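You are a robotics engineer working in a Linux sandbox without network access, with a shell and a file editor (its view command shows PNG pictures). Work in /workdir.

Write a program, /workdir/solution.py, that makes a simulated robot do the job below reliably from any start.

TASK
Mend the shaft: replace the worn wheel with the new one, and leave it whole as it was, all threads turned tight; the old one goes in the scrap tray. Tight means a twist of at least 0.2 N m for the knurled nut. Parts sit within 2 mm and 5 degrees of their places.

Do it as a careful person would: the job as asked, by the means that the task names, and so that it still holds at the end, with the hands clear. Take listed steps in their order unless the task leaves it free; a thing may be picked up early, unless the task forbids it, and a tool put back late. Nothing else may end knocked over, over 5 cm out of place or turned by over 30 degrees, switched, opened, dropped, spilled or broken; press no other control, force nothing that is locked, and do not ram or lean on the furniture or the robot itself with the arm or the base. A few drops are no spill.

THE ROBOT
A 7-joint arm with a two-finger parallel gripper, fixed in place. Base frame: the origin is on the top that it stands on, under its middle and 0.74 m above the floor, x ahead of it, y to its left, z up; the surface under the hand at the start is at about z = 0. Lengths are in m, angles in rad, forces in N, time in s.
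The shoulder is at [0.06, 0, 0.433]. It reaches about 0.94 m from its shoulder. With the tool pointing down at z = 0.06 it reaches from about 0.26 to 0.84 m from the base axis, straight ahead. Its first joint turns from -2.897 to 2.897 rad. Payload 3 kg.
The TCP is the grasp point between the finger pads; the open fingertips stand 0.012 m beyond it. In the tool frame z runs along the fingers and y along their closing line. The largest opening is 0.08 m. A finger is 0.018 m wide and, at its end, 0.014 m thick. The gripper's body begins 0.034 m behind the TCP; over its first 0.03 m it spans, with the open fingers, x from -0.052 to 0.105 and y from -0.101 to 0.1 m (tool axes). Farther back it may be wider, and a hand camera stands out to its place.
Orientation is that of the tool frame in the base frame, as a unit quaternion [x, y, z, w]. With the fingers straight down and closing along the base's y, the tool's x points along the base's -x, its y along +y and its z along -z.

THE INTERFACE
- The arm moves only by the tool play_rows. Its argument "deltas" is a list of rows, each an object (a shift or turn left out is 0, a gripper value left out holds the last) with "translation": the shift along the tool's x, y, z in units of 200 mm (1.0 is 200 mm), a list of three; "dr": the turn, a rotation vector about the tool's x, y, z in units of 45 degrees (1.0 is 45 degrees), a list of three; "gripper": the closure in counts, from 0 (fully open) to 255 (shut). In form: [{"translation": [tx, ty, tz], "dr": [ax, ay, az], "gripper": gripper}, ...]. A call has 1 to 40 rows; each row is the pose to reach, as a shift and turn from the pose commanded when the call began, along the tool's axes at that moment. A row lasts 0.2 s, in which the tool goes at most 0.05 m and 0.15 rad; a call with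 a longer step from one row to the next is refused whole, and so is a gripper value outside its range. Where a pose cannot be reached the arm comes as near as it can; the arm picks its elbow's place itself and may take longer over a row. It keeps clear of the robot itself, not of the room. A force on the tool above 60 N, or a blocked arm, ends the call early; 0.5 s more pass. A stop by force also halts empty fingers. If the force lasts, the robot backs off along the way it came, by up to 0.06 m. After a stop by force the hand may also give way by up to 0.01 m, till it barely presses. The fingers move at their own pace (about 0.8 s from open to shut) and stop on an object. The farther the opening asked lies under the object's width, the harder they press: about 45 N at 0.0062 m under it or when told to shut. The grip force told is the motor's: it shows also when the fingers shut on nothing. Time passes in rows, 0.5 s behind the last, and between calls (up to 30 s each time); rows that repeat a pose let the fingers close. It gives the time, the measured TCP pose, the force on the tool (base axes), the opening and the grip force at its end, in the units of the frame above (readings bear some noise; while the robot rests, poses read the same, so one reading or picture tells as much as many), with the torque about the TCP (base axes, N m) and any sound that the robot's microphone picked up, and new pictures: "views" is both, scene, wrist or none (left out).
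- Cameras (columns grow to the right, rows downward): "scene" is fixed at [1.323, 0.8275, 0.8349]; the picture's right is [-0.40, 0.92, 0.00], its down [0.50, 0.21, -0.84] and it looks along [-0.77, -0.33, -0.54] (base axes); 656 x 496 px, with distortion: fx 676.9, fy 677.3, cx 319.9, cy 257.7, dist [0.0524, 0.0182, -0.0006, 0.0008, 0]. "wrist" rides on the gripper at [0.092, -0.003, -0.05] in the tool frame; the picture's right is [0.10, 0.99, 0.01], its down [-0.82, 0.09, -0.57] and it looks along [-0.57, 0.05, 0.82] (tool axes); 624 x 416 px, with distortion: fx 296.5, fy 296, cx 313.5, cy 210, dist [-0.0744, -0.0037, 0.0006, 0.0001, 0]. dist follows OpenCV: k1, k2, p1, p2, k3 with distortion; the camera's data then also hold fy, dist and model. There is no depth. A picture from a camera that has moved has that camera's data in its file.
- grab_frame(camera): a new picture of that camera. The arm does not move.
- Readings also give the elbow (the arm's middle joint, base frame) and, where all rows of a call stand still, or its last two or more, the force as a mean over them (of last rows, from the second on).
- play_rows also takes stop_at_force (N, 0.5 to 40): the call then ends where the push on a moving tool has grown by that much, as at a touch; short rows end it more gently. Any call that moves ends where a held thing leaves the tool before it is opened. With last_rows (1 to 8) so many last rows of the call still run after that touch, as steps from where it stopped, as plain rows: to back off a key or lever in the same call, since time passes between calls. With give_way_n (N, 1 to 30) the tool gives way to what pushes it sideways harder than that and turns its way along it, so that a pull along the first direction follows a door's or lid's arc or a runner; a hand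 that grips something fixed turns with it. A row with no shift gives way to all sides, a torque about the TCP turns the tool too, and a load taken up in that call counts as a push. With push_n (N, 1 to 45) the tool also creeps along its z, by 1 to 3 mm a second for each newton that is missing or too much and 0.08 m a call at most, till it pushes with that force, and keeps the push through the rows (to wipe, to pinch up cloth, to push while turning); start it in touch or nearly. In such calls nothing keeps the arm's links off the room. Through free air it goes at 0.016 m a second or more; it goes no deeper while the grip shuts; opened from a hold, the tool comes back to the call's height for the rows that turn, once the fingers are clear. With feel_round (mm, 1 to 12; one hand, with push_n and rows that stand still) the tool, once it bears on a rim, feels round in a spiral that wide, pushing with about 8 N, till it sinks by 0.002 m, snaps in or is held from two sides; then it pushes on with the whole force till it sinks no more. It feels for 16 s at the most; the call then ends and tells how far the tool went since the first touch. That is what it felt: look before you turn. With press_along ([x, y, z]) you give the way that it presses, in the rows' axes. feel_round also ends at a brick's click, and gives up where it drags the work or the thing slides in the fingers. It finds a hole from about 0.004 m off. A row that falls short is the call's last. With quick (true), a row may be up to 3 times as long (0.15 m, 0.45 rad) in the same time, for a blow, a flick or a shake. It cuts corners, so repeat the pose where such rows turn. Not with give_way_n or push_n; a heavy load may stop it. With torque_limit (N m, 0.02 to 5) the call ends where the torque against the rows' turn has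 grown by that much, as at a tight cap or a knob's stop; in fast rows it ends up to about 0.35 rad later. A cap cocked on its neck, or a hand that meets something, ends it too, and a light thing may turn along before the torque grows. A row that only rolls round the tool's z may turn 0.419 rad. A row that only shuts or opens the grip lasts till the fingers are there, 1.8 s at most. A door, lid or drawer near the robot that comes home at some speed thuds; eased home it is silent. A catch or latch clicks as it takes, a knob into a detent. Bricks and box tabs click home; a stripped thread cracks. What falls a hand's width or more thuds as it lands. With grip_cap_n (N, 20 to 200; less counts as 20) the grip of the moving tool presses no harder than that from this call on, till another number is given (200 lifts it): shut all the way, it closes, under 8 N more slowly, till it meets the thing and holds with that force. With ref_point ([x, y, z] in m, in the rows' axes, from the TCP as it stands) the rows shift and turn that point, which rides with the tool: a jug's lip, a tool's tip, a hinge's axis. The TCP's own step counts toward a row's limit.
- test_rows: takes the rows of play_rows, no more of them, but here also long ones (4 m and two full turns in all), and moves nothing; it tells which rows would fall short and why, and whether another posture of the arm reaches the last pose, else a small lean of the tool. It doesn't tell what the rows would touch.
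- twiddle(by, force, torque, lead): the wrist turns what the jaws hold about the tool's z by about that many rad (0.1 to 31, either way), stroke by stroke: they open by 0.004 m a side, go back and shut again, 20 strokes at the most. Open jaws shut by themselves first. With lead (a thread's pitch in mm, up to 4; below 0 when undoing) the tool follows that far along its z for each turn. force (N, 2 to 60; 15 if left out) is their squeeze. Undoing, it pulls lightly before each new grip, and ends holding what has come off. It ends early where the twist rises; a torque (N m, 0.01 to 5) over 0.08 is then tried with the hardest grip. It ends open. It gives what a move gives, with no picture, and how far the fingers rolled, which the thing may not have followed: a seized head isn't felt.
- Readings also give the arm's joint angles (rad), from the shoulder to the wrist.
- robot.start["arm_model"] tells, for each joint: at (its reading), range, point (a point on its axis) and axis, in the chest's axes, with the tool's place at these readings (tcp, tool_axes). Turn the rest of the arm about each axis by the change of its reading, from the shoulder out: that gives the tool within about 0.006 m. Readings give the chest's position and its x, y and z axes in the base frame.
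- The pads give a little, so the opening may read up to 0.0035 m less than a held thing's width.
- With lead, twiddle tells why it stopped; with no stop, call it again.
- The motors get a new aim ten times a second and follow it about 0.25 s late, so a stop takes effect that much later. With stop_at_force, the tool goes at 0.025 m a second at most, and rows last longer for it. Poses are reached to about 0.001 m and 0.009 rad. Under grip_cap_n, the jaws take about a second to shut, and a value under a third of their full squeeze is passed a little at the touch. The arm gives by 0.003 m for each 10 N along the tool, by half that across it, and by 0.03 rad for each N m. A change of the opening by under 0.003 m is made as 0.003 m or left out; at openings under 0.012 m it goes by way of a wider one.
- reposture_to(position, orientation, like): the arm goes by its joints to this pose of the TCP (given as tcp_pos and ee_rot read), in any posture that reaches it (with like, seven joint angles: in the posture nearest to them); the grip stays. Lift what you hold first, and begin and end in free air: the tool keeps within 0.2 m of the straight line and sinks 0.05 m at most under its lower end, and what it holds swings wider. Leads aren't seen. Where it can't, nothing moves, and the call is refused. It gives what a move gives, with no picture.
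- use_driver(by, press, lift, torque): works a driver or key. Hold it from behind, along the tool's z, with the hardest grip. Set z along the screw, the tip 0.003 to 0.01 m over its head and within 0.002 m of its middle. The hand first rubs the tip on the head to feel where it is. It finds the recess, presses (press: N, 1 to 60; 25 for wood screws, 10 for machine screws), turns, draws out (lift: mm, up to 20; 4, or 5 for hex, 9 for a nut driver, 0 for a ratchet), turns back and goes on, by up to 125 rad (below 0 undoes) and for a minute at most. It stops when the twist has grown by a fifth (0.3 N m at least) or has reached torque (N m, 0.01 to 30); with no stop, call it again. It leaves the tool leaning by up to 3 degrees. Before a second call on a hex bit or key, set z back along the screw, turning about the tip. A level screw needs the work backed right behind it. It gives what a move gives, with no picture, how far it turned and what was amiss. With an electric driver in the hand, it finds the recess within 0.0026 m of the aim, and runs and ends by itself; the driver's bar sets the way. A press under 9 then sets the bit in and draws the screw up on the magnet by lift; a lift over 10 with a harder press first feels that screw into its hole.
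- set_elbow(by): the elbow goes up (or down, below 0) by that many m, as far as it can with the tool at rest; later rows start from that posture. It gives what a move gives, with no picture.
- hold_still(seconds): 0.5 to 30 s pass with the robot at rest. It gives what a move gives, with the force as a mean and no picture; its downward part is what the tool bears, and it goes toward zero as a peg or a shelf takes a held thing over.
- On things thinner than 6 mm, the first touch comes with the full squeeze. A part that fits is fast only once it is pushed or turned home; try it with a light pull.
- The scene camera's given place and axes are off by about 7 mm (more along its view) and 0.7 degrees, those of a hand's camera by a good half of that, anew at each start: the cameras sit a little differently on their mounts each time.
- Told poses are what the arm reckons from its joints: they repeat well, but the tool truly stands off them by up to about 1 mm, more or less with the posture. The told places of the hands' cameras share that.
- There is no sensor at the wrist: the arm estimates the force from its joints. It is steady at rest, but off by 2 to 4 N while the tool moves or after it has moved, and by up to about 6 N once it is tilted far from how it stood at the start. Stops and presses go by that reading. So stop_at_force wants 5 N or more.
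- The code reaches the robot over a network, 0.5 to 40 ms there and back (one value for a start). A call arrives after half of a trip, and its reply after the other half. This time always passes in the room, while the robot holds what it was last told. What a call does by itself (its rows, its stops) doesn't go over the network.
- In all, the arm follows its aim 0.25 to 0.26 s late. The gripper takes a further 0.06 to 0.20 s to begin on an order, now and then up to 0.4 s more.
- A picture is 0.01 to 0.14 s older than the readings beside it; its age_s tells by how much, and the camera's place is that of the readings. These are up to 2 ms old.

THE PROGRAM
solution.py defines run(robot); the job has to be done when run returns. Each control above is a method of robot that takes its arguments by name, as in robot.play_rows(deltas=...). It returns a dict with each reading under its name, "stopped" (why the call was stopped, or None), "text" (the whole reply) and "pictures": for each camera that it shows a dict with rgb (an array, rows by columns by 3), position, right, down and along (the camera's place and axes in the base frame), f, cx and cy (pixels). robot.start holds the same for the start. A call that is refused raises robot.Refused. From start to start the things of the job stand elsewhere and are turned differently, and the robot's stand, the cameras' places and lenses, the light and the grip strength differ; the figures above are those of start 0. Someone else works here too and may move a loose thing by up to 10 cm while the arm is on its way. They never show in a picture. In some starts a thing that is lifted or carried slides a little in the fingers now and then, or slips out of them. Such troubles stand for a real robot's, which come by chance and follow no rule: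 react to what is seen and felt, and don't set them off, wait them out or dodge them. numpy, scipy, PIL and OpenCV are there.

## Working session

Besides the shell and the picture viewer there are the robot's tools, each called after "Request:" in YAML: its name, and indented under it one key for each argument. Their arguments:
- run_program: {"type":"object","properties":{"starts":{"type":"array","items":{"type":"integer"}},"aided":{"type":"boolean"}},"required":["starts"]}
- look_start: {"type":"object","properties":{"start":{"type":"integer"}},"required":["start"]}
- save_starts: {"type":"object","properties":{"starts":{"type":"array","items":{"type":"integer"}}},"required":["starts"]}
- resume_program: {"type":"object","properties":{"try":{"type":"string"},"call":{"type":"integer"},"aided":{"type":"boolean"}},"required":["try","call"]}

Start 0 reads:
clock: 0.0
tcp_pos: [0.2625, 0.3823, 0.3553]
ee_rot: [0.0, 1.0, 0.0, 0.0]
contact_force: [0.0, 0.0, 0.0]
wrist_torque: [0.0, 0.0, 0.0]
gripper_width: 0.08
grip_force: 0.0
joint angles: [1.059, -0.241, 0.024, 2.548, 0.009, 0.834, 1.077]
elbow: [0.061, 0.005, 0.76]
chest position: [0.0001, -0.0, 0.433]
chest axes: [[1.0, 0.0002, 0.0], [-0.0002, 1.0, 0.0], [0.0, 0.0, 1.0]]
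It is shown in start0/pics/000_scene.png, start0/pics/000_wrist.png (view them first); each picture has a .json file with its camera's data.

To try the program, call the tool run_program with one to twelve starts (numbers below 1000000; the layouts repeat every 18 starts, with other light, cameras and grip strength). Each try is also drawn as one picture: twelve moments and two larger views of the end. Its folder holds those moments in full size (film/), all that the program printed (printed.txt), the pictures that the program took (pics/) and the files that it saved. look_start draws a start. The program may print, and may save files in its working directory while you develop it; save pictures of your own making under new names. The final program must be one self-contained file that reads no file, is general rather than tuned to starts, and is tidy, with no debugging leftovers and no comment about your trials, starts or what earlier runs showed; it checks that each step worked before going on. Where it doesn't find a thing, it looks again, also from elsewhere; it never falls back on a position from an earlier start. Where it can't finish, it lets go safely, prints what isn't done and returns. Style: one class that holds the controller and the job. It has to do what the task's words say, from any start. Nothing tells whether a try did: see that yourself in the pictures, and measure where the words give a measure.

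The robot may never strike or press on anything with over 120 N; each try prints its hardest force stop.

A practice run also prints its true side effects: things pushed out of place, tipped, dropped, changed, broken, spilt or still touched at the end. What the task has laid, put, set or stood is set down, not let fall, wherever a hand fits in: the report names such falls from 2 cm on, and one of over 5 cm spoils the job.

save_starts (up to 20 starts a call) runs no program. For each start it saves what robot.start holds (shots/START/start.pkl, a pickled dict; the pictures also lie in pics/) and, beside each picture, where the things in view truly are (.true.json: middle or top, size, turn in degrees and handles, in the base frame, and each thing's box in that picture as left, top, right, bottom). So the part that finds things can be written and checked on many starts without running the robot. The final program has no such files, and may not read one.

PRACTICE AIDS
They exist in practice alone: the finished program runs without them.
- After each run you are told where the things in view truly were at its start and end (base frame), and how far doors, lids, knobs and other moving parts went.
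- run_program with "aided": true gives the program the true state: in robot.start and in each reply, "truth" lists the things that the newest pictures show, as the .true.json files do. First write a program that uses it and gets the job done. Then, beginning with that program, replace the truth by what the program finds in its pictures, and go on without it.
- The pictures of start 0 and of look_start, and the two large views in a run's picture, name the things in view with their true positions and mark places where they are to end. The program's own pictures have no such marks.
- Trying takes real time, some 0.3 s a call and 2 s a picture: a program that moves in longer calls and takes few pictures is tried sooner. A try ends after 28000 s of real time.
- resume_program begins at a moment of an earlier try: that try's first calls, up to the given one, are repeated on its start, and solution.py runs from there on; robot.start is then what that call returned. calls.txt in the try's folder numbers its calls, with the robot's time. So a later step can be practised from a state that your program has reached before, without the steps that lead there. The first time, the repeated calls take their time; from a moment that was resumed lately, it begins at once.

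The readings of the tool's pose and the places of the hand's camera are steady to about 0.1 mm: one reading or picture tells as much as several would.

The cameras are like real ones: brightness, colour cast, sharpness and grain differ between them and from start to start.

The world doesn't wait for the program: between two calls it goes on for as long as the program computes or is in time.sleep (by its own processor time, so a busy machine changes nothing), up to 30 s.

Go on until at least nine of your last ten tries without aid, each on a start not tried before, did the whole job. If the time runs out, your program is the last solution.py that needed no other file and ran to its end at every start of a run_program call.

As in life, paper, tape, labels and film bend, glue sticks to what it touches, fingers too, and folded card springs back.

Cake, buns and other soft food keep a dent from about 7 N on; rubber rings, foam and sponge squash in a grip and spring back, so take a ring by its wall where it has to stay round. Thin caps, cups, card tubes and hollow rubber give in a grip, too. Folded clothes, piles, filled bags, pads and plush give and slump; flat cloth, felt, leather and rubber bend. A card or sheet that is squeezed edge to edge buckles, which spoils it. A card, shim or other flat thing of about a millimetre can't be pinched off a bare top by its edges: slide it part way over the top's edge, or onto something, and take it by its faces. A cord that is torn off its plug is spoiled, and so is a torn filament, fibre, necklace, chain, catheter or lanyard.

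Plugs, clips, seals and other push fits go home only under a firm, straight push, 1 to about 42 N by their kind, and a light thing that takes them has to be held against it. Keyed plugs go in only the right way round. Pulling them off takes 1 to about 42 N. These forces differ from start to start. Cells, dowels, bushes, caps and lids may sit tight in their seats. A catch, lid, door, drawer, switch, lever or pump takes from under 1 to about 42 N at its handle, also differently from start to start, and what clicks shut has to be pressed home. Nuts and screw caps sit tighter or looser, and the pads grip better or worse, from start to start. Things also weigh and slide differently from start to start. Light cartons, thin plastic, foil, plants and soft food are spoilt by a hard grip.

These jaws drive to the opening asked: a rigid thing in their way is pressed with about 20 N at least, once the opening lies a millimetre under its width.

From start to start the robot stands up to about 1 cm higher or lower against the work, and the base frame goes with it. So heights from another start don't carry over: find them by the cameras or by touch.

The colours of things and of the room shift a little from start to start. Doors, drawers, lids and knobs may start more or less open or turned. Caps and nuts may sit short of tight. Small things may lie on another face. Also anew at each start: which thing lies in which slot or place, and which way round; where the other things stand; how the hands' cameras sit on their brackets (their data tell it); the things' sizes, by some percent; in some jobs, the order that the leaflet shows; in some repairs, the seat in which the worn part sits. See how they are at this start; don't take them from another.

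```bash
cd /workdir; ls -laR . | head -50; cat start0/pics/*.json; nproc; free -g; python3 -c "import cv2, scipy, numpy; print(cv2.__version__, scipy.__version__, numpy.__version__)"; python3 --version
```

```text
.:
total 16
drwxr-xr-x  4 agent agent 4096 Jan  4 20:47 .
drwxr-xr-x 22 root  root  4096 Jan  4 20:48 ..
drwxr-xr-x  2 agent agent 4096 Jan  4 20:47 pics
drwxr-xr-x  3 agent agent 4096 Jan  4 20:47 start0

./pics:
total 8
drwxr-xr-x 2 agent agent 4096 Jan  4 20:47 .
drwxr-xr-x 4 agent agent 4096 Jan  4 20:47 ..

./start0:
total 12
drwxr-xr-x 3 agent agent 4096 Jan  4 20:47 .
drwxr-xr-x 4 agent agent 4096 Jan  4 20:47 ..
drwxr-xr-x 2 agent agent 4096 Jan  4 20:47 pics

./start0/pics:
total 832
drwxr-xr-x 2 agent agent   4096 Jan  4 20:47 .
drwxr-xr-x 3 agent agent   4096 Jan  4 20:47 ..
-rw-r--r-- 1 agent agent    274 Jan  1  1970 000_scene.json
-rw-r--r-- 1 agent agent 469670 Jan  1  1970 000_scene.png
-rw-r--r-- 1 agent agent    276 Jan  1  1970 000_wrist.json
-rw-r--r-- 1 agent agent 361543 Jan  1  1970 000_wrist.png
{"position": [1.323, 0.8275, 0.8349], "right": [-0.397, 0.9178, 0.0], "down": [0.4955, 0.2143, -0.8418], "along": [-0.7726, -0.3342, -0.5399], "f": 676.9, "cx": 319.9, "cy": 257.7, "fy": 677.3, "dist": [0.0524, 0.0182, -0.0006, 0.0008, 0], "model": "radial", "age_s": 0.043}{"position": [0.171, 0.3798, 0.4063], "right": [-0.1014, 0.9948, -0.0081], "down": [0.8193, 0.0881, 0.5665], "along": [0.5643, 0.0508, -0.824], "f": 296.5, "cx": 313.5, "cy": 210.0, "fy": 296.0, "dist": [-0.0744, -0.0037, 0.0006, 0.0001, 0], "model": "radial", "age_s": 0.028}2
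               total        used        free      shared  buff/cache   available
Mem:               3           0           3           0           0           3
Swap:              0           0           0
4.12.0 1.16.1 2.3.5
Python 3.13.15
```

View /workdir/start0/pics/000_scene.png

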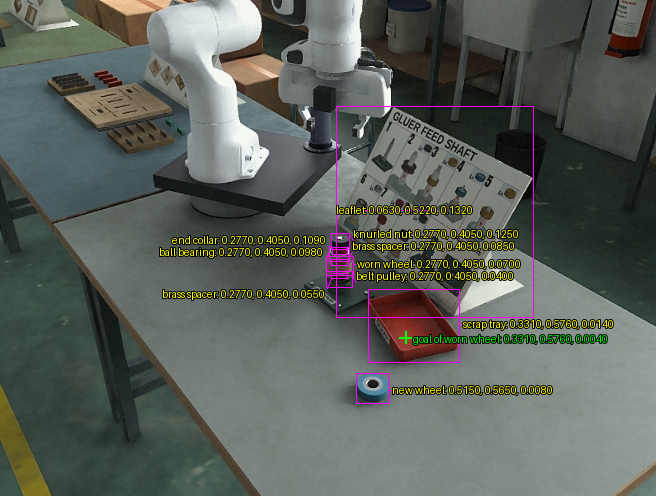

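View /workdir/start0/pics/000_wrist.png

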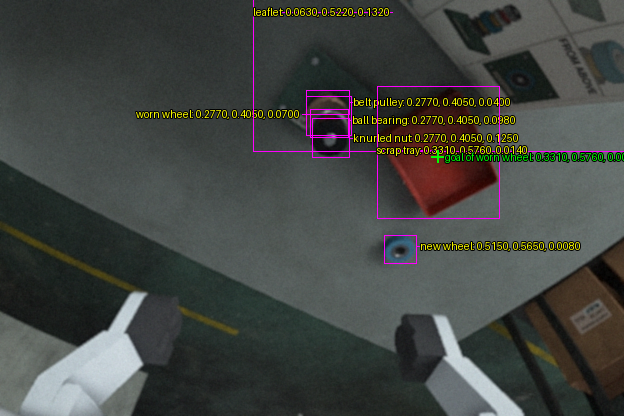

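Request:
save_starts:
  starts: [0,1,2,3,4,5,6,7,8,9,10,11,12,13,14,15,16,17,18,19]

```text
shots/0: start.pkl, pics/000_scene.true.json, pics/000_wrist.true.json
shots/1: start.pkl, pics/000_scene.true.json, pics/000_wrist.true.json
shots/2: start.pkl, pics/000_scene.true.json, pics/000_wrist.true.json
shots/3: start.pkl, pics/000_scene.true.json, pics/000_wrist.true.json
shots/4: start.pkl, pics/000_scene.true.json, pics/000_wrist.true.json
shots/5: start.pkl, pics/000_scene.true.json, pics/000_wrist.true.json
shots/6: start.pkl, pics/000_scene.true.json, pics/000_wrist.true.json
shots/7: start.pkl, pics/000_scene.true.json, pics/000_wrist.true.json
shots/8: start.pkl, pics/000_scene.true.json, pics/000_wrist.true.json
shots/9: start.pkl, pics/000_scene.true.json, pics/000_wrist.true.json
shots/10: start.pkl, pics/000_scene.true.json, pics/000_wrist.true.json
shots/11: start.pkl, pics/000_scene.true.json, pics/000_wrist.true.json
shots/12: start.pkl, pics/000_scene.true.json, pics/000_wrist.true.json
shots/13: start.pkl, pics/000_scene.true.json, pics/000_wrist.true.json
shots/14: start.pkl, pics/000_scene.true.json, pics/000_wrist.true.json
shots/15: start.pkl, pics/000_scene.true.json, pics/000_wrist.true.json
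shots/16: start.pkl, pics/000_scene.true.json, pics/000_wrist.true.json
shots/17: start.pkl, pics/000_scene.true.json, pics/000_wrist.true.json
shots/18: start.pkl, pics/000_scene.true.json, pics/000_wrist.true.json
shots/19: start.pkl, pics/000_scene.true.json, pics/000_wrist.true.json
```

```bash
cd /workdir; ls -R shots | head -40; cat shots/0/pics/*.true.json
```

```text
shots:
0
1
10
11
12
13
14
15
16
17
18
19
2
3
4
5
6
7
8
9

shots/0:
pics
start.pkl

shots/0/pics:
000_scene.json
000_scene.png
000_scene.true.json
000_wrist.json
000_wrist.png
000_wrist.true.json

shots/1:
pics
start.pkl

shots/1/pics:
000_scene.json
{"time_s": 0.0, "things": [{"name": "belt pulley", "centre": [0.277, 0.405, 0.04], "size": [0.052, 0.052, 0.015], "yaw": 59.0, "tilt": 0, "foot_top_z": [0.032, 0.048], "box": [326, 271, 352, 287]}, {"name": "brass spacer", "centre": [0.277, 0.405, 0.055], "size": [0.033, 0.033, 0.014], "yaw": 59.0, "tilt": 0, "foot_top_z": [0.048, 0.061], "box": [331, 273, 347, 278]}, {"name": "new wheel", "centre": [0.515, 0.565, 0.008], "size": [0.054, 0.054, 0.017], "yaw": 127.0, "tilt": 0, "foot_top_z": [0.0, 0.017], "box": [356, 373, 388, 403]}, {"name": "brass spacer", "centre": [0.277, 0.405, 0.085], "size": [0.033, 0.033, 0.014], "yaw": 59.0, "tilt": 0, "foot_top_z": [0.079, 0.092], "box": [331, 259, 348, 265]}, {"name": "ball bearing", "centre": [0.277, 0.405, 0.098], "size": [0.041, 0.041, 0.012], "yaw": 59.0, "tilt": 0, "foot_top_z": [0.092, 0.104], "box": [329, 247, 349, 261]}, {"name": "end collar", "centre": [0.277, 0.405, 0.109], "size": [0.03, 0.03, 0.012], "yaw": 59.0, "tilt": 0, "foot_top_z": [0.104, 0.115], "box": [332, 247, 347, 254]}, {"name": "knurled nut", "centre": [0.277, 0.405, 0.125], "size": [0.037, 0.035, 0.014], "yaw": 78.0, "tilt": 0, "foot_top_z":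 [0.118, 0.132], "box": [331, 233, 349, 249]}, {"name": "worn wheel", "centre": [0.277, 0.405, 0.07], "size": [0.052, 0.052, 0.017], "yaw": 59.0, "tilt": 0, "foot_top_z": [0.061, 0.079], "box": [326, 256, 353, 275]}, {"name": "scrap tray", "top": [0.331, 0.576, 0.004], "size": [0.15, 0.105], "yaw": 42.0}, {"name": "leaflet", "centre": [0.063, 0.522, 0.132], "size": [0.418, 0.192, 0.264], "yaw": 56.0, "tilt": 0, "foot_top_z": [0.0, 0.264], "box": [336, 106, 533, 317]}, {"name": "scrap tray", "centre": [0.331, 0.576, 0.014], "size": [0.162, 0.118, 0.029], "yaw": 42.0, "tilt": 0, "foot_top_z": [0.0, 0.029], "box": [368, 289, 459, 362]}]}{"time_s": 0.0, "things": [{"name": "belt pulley", "centre": [0.277, 0.405, 0.04], "size": [0.052, 0.052, 0.015], "yaw": 59.0, "tilt": 0, "foot_top_z": [0.032, 0.048], "box": [306, 90, 349, 114]}, {"name": "brass spacer", "centre": [0.277, 0.405, 0.055], "size": [0.033, 0.033, 0.014], "yaw": 59.0, "tilt": 0, "foot_top_z": [0.048, 0.061]}, {"name": "new wheel", "centre": [0.515, 0.565, 0.008], "size": [0.054, 0.054, 0.017], "yaw": 127.0, "tilt": 0, "foot_top_z": [0.0, 0.017], "box": [384, 235, 416, 263]}, {"name": "brass spacer", "centre": [0.277, 0.405, 0.085], "size": [0.033, 0.033, 0.014], "yaw": 59.0, "tilt": 0, "foot_top_z": [0.079, 0.092]}, {"name": "ball bearing", "centre": [0.277, 0.405, 0.098], "size": [0.041, 0.041, 0.012], "yaw": 59.0, "tilt": 0, "foot_top_z": [0.092, 0.104], "box": [310, 109, 348, 137]}, {"name": "end collar", "centre": [0.277, 0.405, 0.109], "size": [0.03, 0.03, 0.012], "yaw": 59.0, "tilt": 0, "foot_top_z": [0.104, 0.115]}, {"name": "knurled nut", "centre": [0.277, 0.405, 0.125], "size": [0.037, 0.035, 0.014], "yaw": 78.0, "tilt": 0, "foot_top_z": [0.118, 0.132], "box": [312, 118, 349, 157]}, {"name": "worn wheel",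 "centre": [0.277, 0.405, 0.07], "size": [0.052, 0.052, 0.017], "yaw": 59.0, "tilt": 0, "foot_top_z": [0.061, 0.079], "box": [306, 96, 351, 135]}, {"name": "scrap tray", "top": [0.331, 0.576, 0.004], "size": [0.15, 0.105], "yaw": 42.0}, {"name": "leaflet", "centre": [0.063, 0.522, 0.132], "size": [0.418, 0.192, 0.264], "yaw": 56.0, "tilt": 0, "foot_top_z": [0.0, 0.264], "box": [253, -132, 682, 151]}, {"name": "scrap tray", "centre": [0.331, 0.576, 0.014], "size": [0.162, 0.118, 0.029], "yaw": 42.0, "tilt": 0, "foot_top_z": [0.0, 0.029], "box": [377, 86, 499, 218]}]}
```

```bash
cd /workdir; cat > summ.py <<'E'
import json,pickle,sys
for s in range(20):
    d=pickle.load(open(f'shots/{s}/start.pkl','rb'))
    t=json.load(open(f'shots/{s}/pics/000_scene.true.json'))['things']
    print('==',s,d['tcp_pos'],d['ee_rot'],'scene',d['pictures']['scene']['position'])
    for x in sorted([x for x in t if 'centre' in x],key=lambda x:(x['name'] in('leaflet','scrap tray') or x['name'].startswith('new'),x['centre'][2])):
        print('   ',x['name'],x['centre'],x['size'],x['yaw'],x['tilt'],x['foot_top_z'])
E
python3 summ.py; python3 -c "
import pickle
d=pickle.load(open('shots/0/start.pkl','rb'))
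for k,v in d.items():
    if k!='pictures': print(k,repr(v))
for k,v in d['pictures'].items(): print(k,{a:b for a,b in v.items() if a!='rgb'})
"
```

```text
== 0 [0.2625, 0.3823, 0.3553] [0.0, 1.0, 0.0, 0.0] scene [1.323  0.8275 0.8349]
    belt pulley [0.277, 0.405, 0.04] [0.052, 0.052, 0.015] 59.0 0 [0.032, 0.048]
    brass spacer [0.277, 0.405, 0.055] [0.033, 0.033, 0.014] 59.0 0 [0.048, 0.061]
    worn wheel [0.277, 0.405, 0.07] [0.052, 0.052, 0.017] 59.0 0 [0.061, 0.079]
    brass spacer [0.277, 0.405, 0.085] [0.033, 0.033, 0.014] 59.0 0 [0.079, 0.092]
    ball bearing [0.277, 0.405, 0.098] [0.041, 0.041, 0.012] 59.0 0 [0.092, 0.104]
    end collar [0.277, 0.405, 0.109] [0.03, 0.03, 0.012] 59.0 0 [0.104, 0.115]
    knurled nut [0.277, 0.405, 0.125] [0.037, 0.035, 0.014] 78.0 0 [0.118, 0.132]
    new wheel [0.515, 0.565, 0.008] [0.054, 0.054, 0.017] 127.0 0 [0.0, 0.017]
    scrap tray [0.331, 0.576, 0.014] [0.162, 0.118, 0.029] 42.0 0 [0.0, 0.029]
    leaflet [0.063, 0.522, 0.132] [0.418, 0.192, 0.264] 56.0 0 [0.0, 0.264]
== 1 [0.3639, 0.4028, 0.3946] [0.001, 1.0, 0.001, 0.0] scene [1.4476 0.0333 0.9266]
    belt pulley [0.481, 0.228, 0.039] [0.053, 0.053, 0.016] 14.0 0 [0.031, 0.046]
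    brass spacer [0.481, 0.228, 0.053] [0.034, 0.034, 0.014] 14.0 0 [0.046, 0.06]
    worn wheel [0.481, 0.228, 0.069] [0.053, 0.053, 0.018] 14.0 0 [0.06, 0.078]
    brass spacer [0.481, 0.228, 0.085] [0.034, 0.034, 0.014] 14.0 0 [0.078, 0.092]
    ball bearing [0.481, 0.228, 0.098] [0.041, 0.041, 0.012] 14.0 0 [0.092, 0.104]
    end collar [0.481, 0.228, 0.109] [0.031, 0.031, 0.012] 14.0 0 [0.104, 0.115]
    knurled nut [0.481, 0.228, 0.124] [0.037, 0.036, 0.015] 126.0 0 [0.117, 0.131]
    new wheel [0.727, 0.256, 0.006] [0.055, 0.055, 0.018] 160.0 0 [-0.003, 0.015]
    leaflet [0.42, 0.499, 0.134] [0.434, 0.199, 0.274] 17.0 0 [-0.003, 0.271]
== 2 [0.0225, -0.3904, 0.3169] [0.0, 1.0, 0.0, 0.0] scene [ 0.9601 -0.3772  0.6039]
    belt pulley [0.24, -0.387, 0.039] [0.05, 0.05, 0.015] 127.0 0 [0.031, 0.046]
    brass spacer [0.24, -0.387, 0.053] [0.032, 0.032, 0.013] 127.0 0 [0.046, 0.059]
    worn wheel [0.24, -0.387, 0.067] [0.05, 0.05, 0.017] 127.0 0 [0.059, 0.076]
    brass spacer [0.24, -0.387, 0.082] [0.032, 0.032, 0.013] 127.0 0 [0.076, 0.089]
    ball bearing [0.24, -0.387, 0.094] [0.039, 0.039, 0.011] 127.0 0 [0.089, 0.1]
    end collar [0.24, -0.387, 0.106] [0.029, 0.029, 0.011] 127.0 0 [0.1, 0.111]
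    knurled nut [0.24, -0.387, 0.119] [0.035, 0.034, 0.014] -142.0 0 [0.112, 0.126]
    new wheel [0.198, -0.302, 0.008] [0.052, 0.052, 0.017] 160.0 0 [0.0, 0.016]
    scrap tray [0.04, -0.266, 0.014] [0.157, 0.107, 0.029] 139.0 0 [0.0, 0.029]
    leaflet [0.068, -0.597, 0.133] [0.421, 0.193, 0.266] 129.0 0 [0.0, 0.266]
== 3 [0.2594, 0.3046, 0.4136] [-0.001, 1.0, 0.0, 0.0] scene [1.0831 0.4423 0.6594]
    belt pulley [0.498, -0.017, 0.04] [0.052, 0.052, 0.016] 168.0 0 [0.032, 0.048]
    brass spacer [0.498, -0.017, 0.055] [0.033, 0.033, 0.014] 168.0 0 [0.048, 0.062]
    worn wheel [0.498, -0.017, 0.07] [0.052, 0.052, 0.017] 168.0 0 [0.061, 0.079]
    brass spacer [0.498, -0.017, 0.086] [0.033, 0.033, 0.014] 168.0 0 [0.079, 0.093]
    ball bearing [0.498, -0.017, 0.098] [0.041, 0.041, 0.012] 168.0 0 [0.093, 0.104]
    end collar [0.498, -0.017, 0.11] [0.03, 0.03, 0.012] 168.0 0 [0.104, 0.116]
    knurled nut [0.498, -0.017, 0.126] [0.037, 0.035, 0.015] -47.0 0 [0.119, 0.134]
    new wheel [0.524, 0.112, 0.008] [0.054, 0.054, 0.017] 83.0 0 [-0.001, 0.017]
== 4 [0.0925, 0.4811, 0.3426] [-0.001, 1.0, 0.0, 0.0] scene [0.9614 0.8546 0.3374]
    belt pulley [0.214, 0.456, 0.032] [0.051, 0.051, 0.015] 41.0 0 [0.024, 0.039]
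    brass spacer [0.214, 0.456, 0.046] [0.032, 0.032, 0.013] 41.0 0 [0.039, 0.052]
    worn wheel [0.214, 0.456, 0.061] [0.051, 0.051, 0.017] 41.0 0 [0.052, 0.07]
    brass spacer [0.214, 0.456, 0.076] [0.032, 0.032, 0.013] 41.0 0 [0.07, 0.083]
    ball bearing [0.214, 0.456, 0.089] [0.04, 0.04, 0.011] 41.0 0 [0.083, 0.094]
    end collar [0.214, 0.456, 0.1] [0.029, 0.029, 0.011] 41.0 0 [0.094, 0.106]
    knurled nut [0.214, 0.456, 0.116] [0.036, 0.034, 0.014] 134.0 0 [0.108, 0.123]
    new wheel [0.356, 0.589, 0.0] [0.053, 0.053, 0.017] -62.0 0 [-0.008, 0.009]
    leaflet [-0.019, 0.618, 0.117] [0.397, 0.182, 0.251] 53.0 0 [-0.008, 0.242]
== 5 [0.1499, -0.4652, 0.382] [0.0, 1.0, 0.0, 0.0] scene [ 1.0602 -0.4506  0.3423]
    belt pulley [0.332, -0.287, 0.036] [0.052, 0.052, 0.015] 140.0 0 [0.029, 0.044]
    brass spacer [0.332, -0.287, 0.051] [0.033, 0.033, 0.013] 140.0 0 [0.044, 0.058]
    worn wheel [0.332, -0.287, 0.066] [0.052, 0.052, 0.017] 140.0 0 [0.058, 0.075]
    brass spacer [0.332, -0.287, 0.082] [0.033, 0.033, 0.013] 140.0 0 [0.075, 0.088]
    ball bearing [0.332, -0.287, 0.094] [0.04, 0.04, 0.012] 140.0 0 [0.088, 0.1]
    end collar [0.332, -0.287, 0.106] [0.03, 0.03, 0.012] 140.0 0 [0.1, 0.111]
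    knurled nut [0.332, -0.287, 0.119] [0.037, 0.035, 0.014] 140.0 0 [0.112, 0.127]
    new wheel [0.394, -0.174, 0.005] [0.054, 0.054, 0.017] 61.0 0 [-0.004, 0.013]
    leaflet [0.091, -0.498, 0.122] [0.399, 0.183, 0.252] 140.0 0 [-0.004, 0.248]
== 6 [0.4455, 0.2387, 0.3426] [0.0, 1.0, 0.0, 0.0] scene [ 0.5406 -0.635   0.4166]
    belt pulley [0.523, 0.189, 0.038] [0.051, 0.051, 0.015] 46.0 0 [0.031, 0.046]
    brass spacer [0.523, 0.189, 0.052] [0.032, 0.032, 0.013] 46.0 0 [0.046, 0.059]
    worn wheel [0.523, 0.189, 0.067] [0.051, 0.051, 0.017] 46.0 0 [0.059, 0.076]
    brass spacer [0.523, 0.189, 0.082] [0.032, 0.032, 0.013] 46.0 0 [0.076, 0.089]
    ball bearing [0.523, 0.189, 0.094] [0.039, 0.039, 0.011] 46.0 0 [0.089, 0.1]
    end collar [0.523, 0.189, 0.106] [0.029, 0.029, 0.011] 46.0 0 [0.1, 0.111]
    knurled nut [0.523, 0.189, 0.12] [0.036, 0.034, 0.014] -23.0 0 [0.113, 0.127]
    new wheel [0.657, 0.218, 0.007] [0.052, 0.052, 0.017] -57.0 0 [-0.001, 0.016]
    scrap tray [0.616, 0.382, 0.013] [0.183, 0.119, 0.028] 59.0 0 [-0.001, 0.027]
    leaflet [0.306, 0.344, 0.138] [0.439, 0.201, 0.277] 44.0 0 [-0.001, 0.276]
== 7 [0.2004, 0.3498, 0.3597] [0.001, 1.0, 0.0, 0.0] scene [ 0.2335 -0.2667  0.6912]
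    belt pulley [0.599, 0.494, 0.037] [0.051, 0.051, 0.015] 47.0 0 [0.029, 0.044]
    brass spacer [0.599, 0.494, 0.051] [0.032, 0.032, 0.013] 47.0 0 [0.044, 0.057]
    worn wheel [0.599, 0.494, 0.066] [0.051, 0.051, 0.017] 47.0 0 [0.057, 0.074]
    brass spacer [0.599, 0.494, 0.081] [0.032, 0.032, 0.013] 47.0 0 [0.074, 0.087]
    ball bearing [0.599, 0.494, 0.093] [0.039, 0.039, 0.011] 47.0 0 [0.087, 0.099]
    end collar [0.599, 0.494, 0.104] [0.029, 0.029, 0.011] 47.0 0 [0.099, 0.11]
    knurled nut [0.599, 0.494, 0.119] [0.036, 0.034, 0.014] -28.0 0 [0.112, 0.126]
    new wheel [0.677, 0.388, 0.006] [0.053, 0.053, 0.017] -84.0 0 [-0.003, 0.014]
    leaflet [0.376, 0.642, 0.136] [0.438, 0.201, 0.277] 44.0 0 [-0.003, 0.274]
== 8 [0.4672, 0.1305, 0.3299] [0.0, 1.0, 0.0, 0.0] scene [0.096 0.653 0.875]
    belt pulley [0.491, 0.054, 0.041] [0.054, 0.054, 0.016] -175.0 0 [0.033, 0.049]
    worn wheel [0.491, 0.054, 0.072] [0.054, 0.054, 0.018] -175.0 0 [0.063, 0.081]
    brass spacer [0.491, 0.054, 0.088] [0.034, 0.034, 0.014] -175.0 0 [0.081, 0.095]
    ball bearing [0.491, 0.054, 0.101] [0.042, 0.042, 0.012] -175.0 0 [0.095, 0.107]
    end collar [0.491, 0.054, 0.112] [0.031, 0.031, 0.012] -175.0 0 [0.107, 0.118]
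    knurled nut [0.491, 0.054, 0.13] [0.038, 0.036, 0.015] -126.0 0 [0.123, 0.138]
    new wheel [0.284, 0.218, 0.008] [0.056, 0.056, 0.018] 180.0 0 [-0.001, 0.017]
    scrap tray [0.276, -0.036, 0.014] [0.157, 0.113, 0.029] -172.0 0 [-0.001, 0.028]
    leaflet [0.61, -0.141, 0.123] [0.39, 0.179, 0.247] 169.0 0 [-0.001, 0.246]
== 9 [0.3115, 0.3195, 0.3906] [0.0, 1.0, 0.0, 0.0] scene [1.1315 0.6014 0.4458]
    belt pulley [0.488, 0.023, 0.034] [0.053, 0.053, 0.016] -178.0 0 [0.026, 0.042]
    brass spacer [0.488, 0.023, 0.049] [0.033, 0.033, 0.014] -178.0 0 [0.042, 0.056]
    worn wheel [0.488, 0.023, 0.064] [0.053, 0.053, 0.018] -178.0 0 [0.056, 0.073]
    brass spacer [0.488, 0.023, 0.08] [0.033, 0.033, 0.014] -178.0 0 [0.073, 0.087]
    ball bearing [0.488, 0.023, 0.093] [0.041, 0.041, 0.012] -178.0 0 [0.087, 0.098]
    end collar [0.488, 0.023, 0.104] [0.03, 0.03, 0.012] -178.0 0 [0.098, 0.11]
    knurled nut [0.488, 0.023, 0.118] [0.037, 0.035, 0.015] -178.0 0 [0.111, 0.125]
    new wheel [0.417, 0.155, 0.002] [0.055, 0.055, 0.018] 11.0 0 [-0.007, 0.011]
== 10 [0.4406, 0.2116, 0.3315] [0.0, 1.0, -0.001, -0.001] scene [1.6788 0.0307 0.3751]
    belt pulley [0.486, 0.196, 0.034] [0.051, 0.051, 0.015] 9.0 0 [0.026, 0.041]
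    brass spacer [0.486, 0.196, 0.048] [0.032, 0.032, 0.013] 9.0 0 [0.041, 0.055]
    worn wheel [0.486, 0.196, 0.063] [0.051, 0.051, 0.017] 9.0 0 [0.055, 0.072]
    brass spacer [0.486, 0.196, 0.078] [0.032, 0.032, 0.013] 9.0 0 [0.072, 0.085]
    ball bearing [0.486, 0.196, 0.091] [0.04, 0.04, 0.011] 9.0 0 [0.085, 0.096]
    end collar [0.486, 0.196, 0.102] [0.029, 0.029, 0.011] 9.0 0 [0.096, 0.108]
    knurled nut [0.486, 0.196, 0.115] [0.036, 0.034, 0.014] 9.0 0 [0.108, 0.122]
    new wheel [0.549, 0.303, 0.003] [0.053, 0.053, 0.017] -47.0 0 [-0.006, 0.011]
    scrap tray [0.696, 0.298, 0.008] [0.168, 0.105, 0.028] 15.0 0 [-0.006, 0.022]
    leaflet [0.399, 0.46, 0.134] [0.445, 0.204, 0.281] 14.0 0 [-0.006, 0.275]
== 11 [0.4522, 0.193, 0.3853] [0.001, 1.0, 0.0, 0.0] scene [1.1746 0.1717 0.3442]
    belt pulley [0.475, -0.061, 0.037] [0.052, 0.052, 0.015] 167.0 0 [0.029, 0.044]
    brass spacer [0.475, -0.061, 0.051] [0.033, 0.033, 0.013] 167.0 0 [0.044, 0.058]
    worn wheel [0.475, -0.061, 0.066] [0.052, 0.052, 0.017] 167.0 0 [0.058, 0.075]
    brass spacer [0.475, -0.061, 0.082] [0.033, 0.033, 0.013] 167.0 0 [0.075, 0.089]
    ball bearing [0.475, -0.061, 0.094] [0.04, 0.04, 0.012] 167.0 0 [0.089, 0.1]
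    end collar [0.475, -0.061, 0.106] [0.03, 0.03, 0.012] 167.0 0 [0.1, 0.112]
    knurled nut [0.475, -0.061, 0.119] [0.037, 0.035, 0.014] 167.0 0 [0.112, 0.127]
    new wheel [0.378, 0.117, 0.005] [0.054, 0.054, 0.017] 65.0 0 [-0.004, 0.013]
== 12 [0.4469, 0.08, 0.3734] [0.0, 1.0, 0.0, 0.0] scene [1.0463 0.471  0.6868]
    belt pulley [0.406, 0.028, 0.037] [0.054, 0.054, 0.016] 169.0 0 [0.029, 0.044]
    brass spacer [0.406, 0.028, 0.051] [0.034, 0.034, 0.014] 169.0 0 [0.044, 0.058]
    worn wheel [0.406, 0.028, 0.067] [0.054, 0.054, 0.018] 169.0 0 [0.058, 0.076]
    brass spacer [0.406, 0.028, 0.083] [0.034, 0.034, 0.014] 169.0 0 [0.076, 0.09]
    ball bearing [0.406, 0.028, 0.096] [0.042, 0.042, 0.012] 169.0 0 [0.09, 0.102]
    end collar [0.406, 0.028, 0.108] [0.031, 0.031, 0.012] 169.0 0 [0.102, 0.114]
    knurled nut [0.406, 0.028, 0.125] [0.038, 0.036, 0.015] 111.0 0 [0.118, 0.133]
    new wheel [0.199, 0.259, 0.004] [0.056, 0.056, 0.018] -178.0 0 [-0.005, 0.013]
    scrap tray [0.259, -0.003, 0.008] [0.163, 0.106, 0.026] 112.0 0 [-0.005, 0.021]
    leaflet [0.396, -0.262, 0.134] [0.442, 0.202, 0.279] 171.0 0 [-0.005, 0.274]
== 13 [0.1431, 0.4687, 0.3766] [0.0, 1.0, 0.0, 0.0] scene [ 1.1238 -0.2633  0.3559]
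    belt pulley [0.455, 0.337, 0.036] [0.051, 0.051, 0.015] 13.0 0 [0.028, 0.043]
    brass spacer [0.455, 0.337, 0.05] [0.032, 0.032, 0.013] 13.0 0 [0.043, 0.056]
    worn wheel [0.455, 0.337, 0.065] [0.051, 0.051, 0.017] 13.0 0 [0.056, 0.073]
    brass spacer [0.455, 0.337, 0.08] [0.032, 0.032, 0.013] 13.0 0 [0.073, 0.086]
    ball bearing [0.455, 0.337, 0.092] [0.04, 0.04, 0.011] 13.0 0 [0.086, 0.098]
    end collar [0.455, 0.337, 0.103] [0.029, 0.029, 0.011] 13.0 0 [0.098, 0.109]
    knurled nut [0.455, 0.337, 0.119] [0.036, 0.034, 0.014] 114.0 0 [0.112, 0.126]
    new wheel [0.736, 0.349, 0.004] [0.053, 0.053, 0.017] -94.0 0 [-0.004, 0.013]
    leaflet [0.393, 0.606, 0.126] [0.412, 0.189, 0.26] 6.0 0 [-0.004, 0.256]
== 14 [0.5362, -0.0118, 0.401] [0.0, 1.0, 0.0, 0.0] scene [ 1.2526 -0.0368  0.3393]
    belt pulley [0.388, -0.132, 0.036] [0.052, 0.052, 0.016] 174.0 0 [0.029, 0.044]
    brass spacer [0.388, -0.132, 0.051] [0.033, 0.033, 0.014] 174.0 0 [0.044, 0.058]
    worn wheel [0.388, -0.132, 0.066] [0.052, 0.052, 0.017] 174.0 0 [0.058, 0.075]
    brass spacer [0.388, -0.132, 0.082] [0.033, 0.033, 0.014] 174.0 0 [0.075, 0.089]
    ball bearing [0.388, -0.132, 0.095] [0.041, 0.041, 0.012] 174.0 0 [0.089, 0.1]
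    end collar [0.388, -0.132, 0.106] [0.03, 0.03, 0.012] 174.0 0 [0.1, 0.112]
    knurled nut [0.388, -0.132, 0.122] [0.037, 0.035, 0.015] -125.0 0 [0.115, 0.129]
    new wheel [0.323, -0.036, 0.004] [0.054, 0.054, 0.017] 131.0 0 [-0.004, 0.013]
== 15 [0.4164, -0.1048, 0.3866] [0.0, 1.0, 0.0, -0.001] scene [ 0.9398 -0.4661  0.6856]
    belt pulley [0.397, -0.312, 0.034] [0.051, 0.051, 0.015] 131.0 0 [0.027, 0.042]
    worn wheel [0.397, -0.312, 0.063] [0.051, 0.051, 0.017] 131.0 0 [0.055, 0.072]
    brass spacer [0.397, -0.312, 0.078] [0.032, 0.032, 0.013] 131.0 0 [0.072, 0.085]
    ball bearing [0.397, -0.312, 0.09] [0.039, 0.039, 0.011] 131.0 0 [0.085, 0.096]
    end collar [0.397, -0.312, 0.102] [0.029, 0.029, 0.011] 131.0 0 [0.096, 0.107]
    knurled nut [0.397, -0.312, 0.115] [0.036, 0.034, 0.014] 131.0 0 [0.108, 0.122]
    new wheel [0.399, -0.157, 0.003] [0.052, 0.052, 0.017] 107.0 0 [-0.005, 0.012]
    scrap tray [0.204, -0.196, 0.01] [0.169, 0.104, 0.03] 119.0 0 [-0.005, 0.025]
== 16 [0.3899, 0.2881, 0.38] [0.0, 1.0, -0.001, 0.0] scene [0.8085 0.9144 0.7115]
    belt pulley [0.249, 0.403, 0.031] [0.052, 0.052, 0.015] 59.0 0 [0.023, 0.038]
    brass spacer [0.249, 0.403, 0.045] [0.033, 0.033, 0.013] 59.0 0 [0.038, 0.052]
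    worn wheel [0.249, 0.403, 0.06] [0.052, 0.052, 0.017] 59.0 0 [0.052, 0.069]
    brass spacer [0.249, 0.403, 0.076] [0.033, 0.033, 0.013] 59.0 0 [0.069, 0.082]
    ball bearing [0.249, 0.403, 0.088] [0.04, 0.04, 0.012] 59.0 0 [0.082, 0.094]
    end collar [0.249, 0.403, 0.1] [0.03, 0.03, 0.012] 59.0 0 [0.094, 0.105]
    knurled nut [0.249, 0.403, 0.114] [0.036, 0.035, 0.014] -31.0 0 [0.107, 0.122]
    new wheel [0.43, 0.534, -0.001] [0.054, 0.054, 0.017] -77.0 0 [-0.01, 0.007]
== 17 [0.3058, -0.323, 0.3161] [-0.001, 1.0, 0.0, 0.0] scene [0.9089 0.3418 0.7413]
    belt pulley [0.444, 0.042, 0.035] [0.052, 0.052, 0.015] -166.0 0 [0.027, 0.042]
    brass spacer [0.444, 0.042, 0.049] [0.033, 0.033, 0.014] -166.0 0 [0.042, 0.056]
    worn wheel [0.444, 0.042, 0.065] [0.052, 0.052, 0.017] -166.0 0 [0.056, 0.073]
    brass spacer [0.444, 0.042, 0.08] [0.033, 0.033, 0.014] -166.0 0 [0.073, 0.087]
    ball bearing [0.444, 0.042, 0.093] [0.041, 0.041, 0.012] -166.0 0 [0.087, 0.099]
    end collar [0.444, 0.042, 0.104] [0.03, 0.03, 0.012] -166.0 0 [0.099, 0.11]
    knurled nut [0.444, 0.042, 0.119] [0.037, 0.035, 0.015] 66.0 0 [0.112, 0.126]
    new wheel [0.429, -0.049, 0.003] [0.054, 0.054, 0.017] 170.0 0 [-0.006, 0.011]
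    scrap tray [0.255, -0.069, 0.007] [0.172, 0.116, 0.026] -162.0 0 [-0.006, 0.021]
    leaflet [0.591, -0.23, 0.13] [0.429, 0.197, 0.271] -164.0 0 [-0.006, 0.265]
== 18 [0.4757, 0.0969, 0.3752] [-0.001, 1.0, 0.0, 0.0] scene [0.9425 0.6755 0.7924]
    belt pulley [0.277, 0.405, 0.04] [0.052, 0.052, 0.015] 59.0 0 [0.032, 0.048]
    worn wheel [0.277, 0.405, 0.07] [0.052, 0.052, 0.017] 59.0 0 [0.061, 0.079]
    brass spacer [0.277, 0.405, 0.085] [0.033, 0.033, 0.014] 59.0 0 [0.079, 0.092]
    ball bearing [0.277, 0.405, 0.098] [0.041, 0.041, 0.012] 59.0 0 [0.092, 0.104]
    end collar [0.277, 0.405, 0.109] [0.03, 0.03, 0.012] 59.0 0 [0.104, 0.115]
    knurled nut [0.277, 0.405, 0.125] [0.037, 0.035, 0.014] 78.0 0 [0.118, 0.132]
    new wheel [0.515, 0.565, 0.008] [0.054, 0.054, 0.017] 127.0 0 [0.0, 0.017]
== 19 [0.1979, 0.4656, 0.3828] [0.0, 1.0, -0.001, 0.0] scene [ 0.0292 -0.4477  0.3795]
    belt pulley [0.481, 0.228, 0.039] [0.053, 0.053, 0.016] 14.0 0 [0.031, 0.046]
    brass spacer [0.481, 0.228, 0.053] [0.034, 0.034, 0.014] 14.0 0 [0.046, 0.06]
    worn wheel [0.481, 0.228, 0.069] [0.053, 0.053, 0.018] 14.0 0 [0.06, 0.078]
    brass spacer [0.481, 0.228, 0.085] [0.034, 0.034, 0.014] 14.0 0 [0.078, 0.092]
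    ball bearing [0.481, 0.228, 0.098] [0.041, 0.041, 0.012] 14.0 0 [0.092, 0.104]
    end collar [0.481, 0.228, 0.109] [0.031, 0.031, 0.012] 14.0 0 [0.104, 0.115]
    knurled nut [0.481, 0.228, 0.124] [0.037, 0.036, 0.015] 126.0 0 [0.117, 0.131]
    new wheel [0.727, 0.256, 0.006] [0.055, 0.055, 0.018] 160.0 0 [-0.003, 0.015]
    leaflet [0.419, 0.499, 0.134] [0.434, 0.199, 0.274] 17.0 0 [-0.003, 0.271]
stopped None
text 'clock: 0.0\ntcp_pos: [0.2625, 0.3823, 0.3553]\nee_rot: [0.0, 1.0, 0.0, 0.0]\ncontact_force: [0.0, 0.0, 0.0]\nwrist_torque: [0.0, 0.0, 0.0]\ngripper_width: 0.08\ngrip_force: 0.0\njoint angles: [1.059, -0.241, 0.024, 2.548, 0.009, 0.834, 1.077]\nelbow: [0.061, 0.005, 0.76]\nchest position: [0.0001, -0.0, 0.433]\nchest axes: [[1.0, 0.0002, 0.0], [-0.0002, 1.0, 0.0], [0.0, 0.0, 1.0]]'
clock 0.0
tcp_pos [0.2625, 0.3823, 0.3553]
ee_rot [0.0, 1.0, 0.0, 0.0]
contact_force [0.0, 0.0, 0.0]
wrist_torque [0.0, 0.0, 0.0]
gripper_width 0.08
grip_force 0.0
joint angles [1.059, -0.241, 0.024, 2.548, 0.009, 0.834, 1.077]
elbow [0.061, 0.005, 0.76]
chest position [0.0001, -0.0, 0.433]
chest axes [[1.0, 0.0002, 0.0], [-0.0002, 1.0, 0.0], [0.0, 0.0, 1.0]]
arm_model {'at': [1.05924, -0.24051, 0.02409, 2.54853, 0.00785, 0.83357, 1.07774], 'range': [[-2.86234, 2.86234], [-1.72788, 1.72788], [-2.86234, 2.86234], [0.10472, 3.03687], [-2.86234, 2.86234], [-0.57596, 3.12414], [-3.64774, 2.07694]], 'point': [[0.06, 0.0, 0.0], [0.06, 0.0, 0.0], [0.0231, -0.0657, 0.3069], [0.0606, 0.0052, 0.3266], [0.2209, 0.3047, 0.1295], [0.2209, 0.3047, 0.1295], [0.2626, 0.3822, 0.0225]], 'axis': [[0.0, 0.0, 1.0], [-0.872, 0.4895, 0.0], [-0.1166, -0.2078, 0.9712], [-0.8832, 0.4689, -0.0057], [0.3506, 0.6521, -0.6722], [-0.8807, 0.4736, 0.0001], [-0.0001, 0.0001, -1.0]], 'slides': [False, False,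 False, False, False, False, False], 'tcp': [0.2626, 0.3822, -0.0775], 'tool_axes': [[-1.0, 0.0003, 0.0001], [0.0003, 1.0, 0.0001], [-0.0001, 0.0001, -1.0]]}
scene {'position': array([1.323 , 0.8275, 0.8349]), 'right': array([-0.397 ,  0.9178,  0.    ]), 'down': array([ 0.4955,  0.2143, -0.8418]), 'along': array([-0.7726, -0.3342, -0.5399]), 'f': 676.9, 'cx': 319.9, 'cy': 257.7, 'fy': 677.3, 'dist': array([ 0.0524,  0.0182, -0.0006,  0.0008,  0.    ]), 'model': 'radial', 'age_s': 0.043}
wrist {'position': array([0.171 , 0.3798, 0.4063]), 'right': array([-0.1014,  0.9948, -0.0081]), 'down': array([0.8193, 0.0881, 0.5665]), 'along': array([ 0.5643,  0.0508, -0.824 ]), 'f': 296.5, 'cx': 313.5, 'cy': 210.0, 'fy': 296.0, 'dist': array([-0.0744, -0.0037,  0.0006,  0.0001,  0.    ]), 'model': 'radial', 'age_s': 0.028}
```

```bash
cd /workdir; mkdir -p v; cat > mont.py <<'E'
import cv2,numpy as np,sys
def mont(files,cols,out,scale=1.0,labels=None):
    ims=[cv2.imread(f) if isinstance(f,str) else f for f in files]
    ims=[cv2.resize(i,None,fx=scale,fy=scale,interpolation=cv2.INTER_AREA if scale<1 else cv2.INTER_CUBIC) for i in ims]
    h=max(i.shape[0] for i in ims);w=max(i.shape[1] for i in ims)
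    rows=(len(ims)+cols-1)//cols
    M=np.zeros((rows*h,cols*w,3),np.uint8)
    for k,i in enumerate(ims):
        i=i.copy()
        if labels: cv2.putText(i,str(labels[k]),(3,14),0,0.5,(0,255,255),1)
        M[k//cols*h:k//cols*h+i.shape[0],k%cols*w:k%cols*w+i.shape[1]]=i
    cv2.imwrite(out,M)
E
python3 -c "
from mont import *
mont([f'shots/{s}/pics/000_scene.png' for s in range(9)],3,'v/s0.jpg',1,list(range(9)))
mont([f'shots/{s}/pics/000_scene.png' for s in range(9,18)],3,'v/s1.jpg',1,list(range(9,18)))
mont([f'shots/{s}/pics/000_wrist.png' for s in range(20)],4,'v/w0.jpg',0.75,list(range(20)))
"
```

```text
(no output)
```

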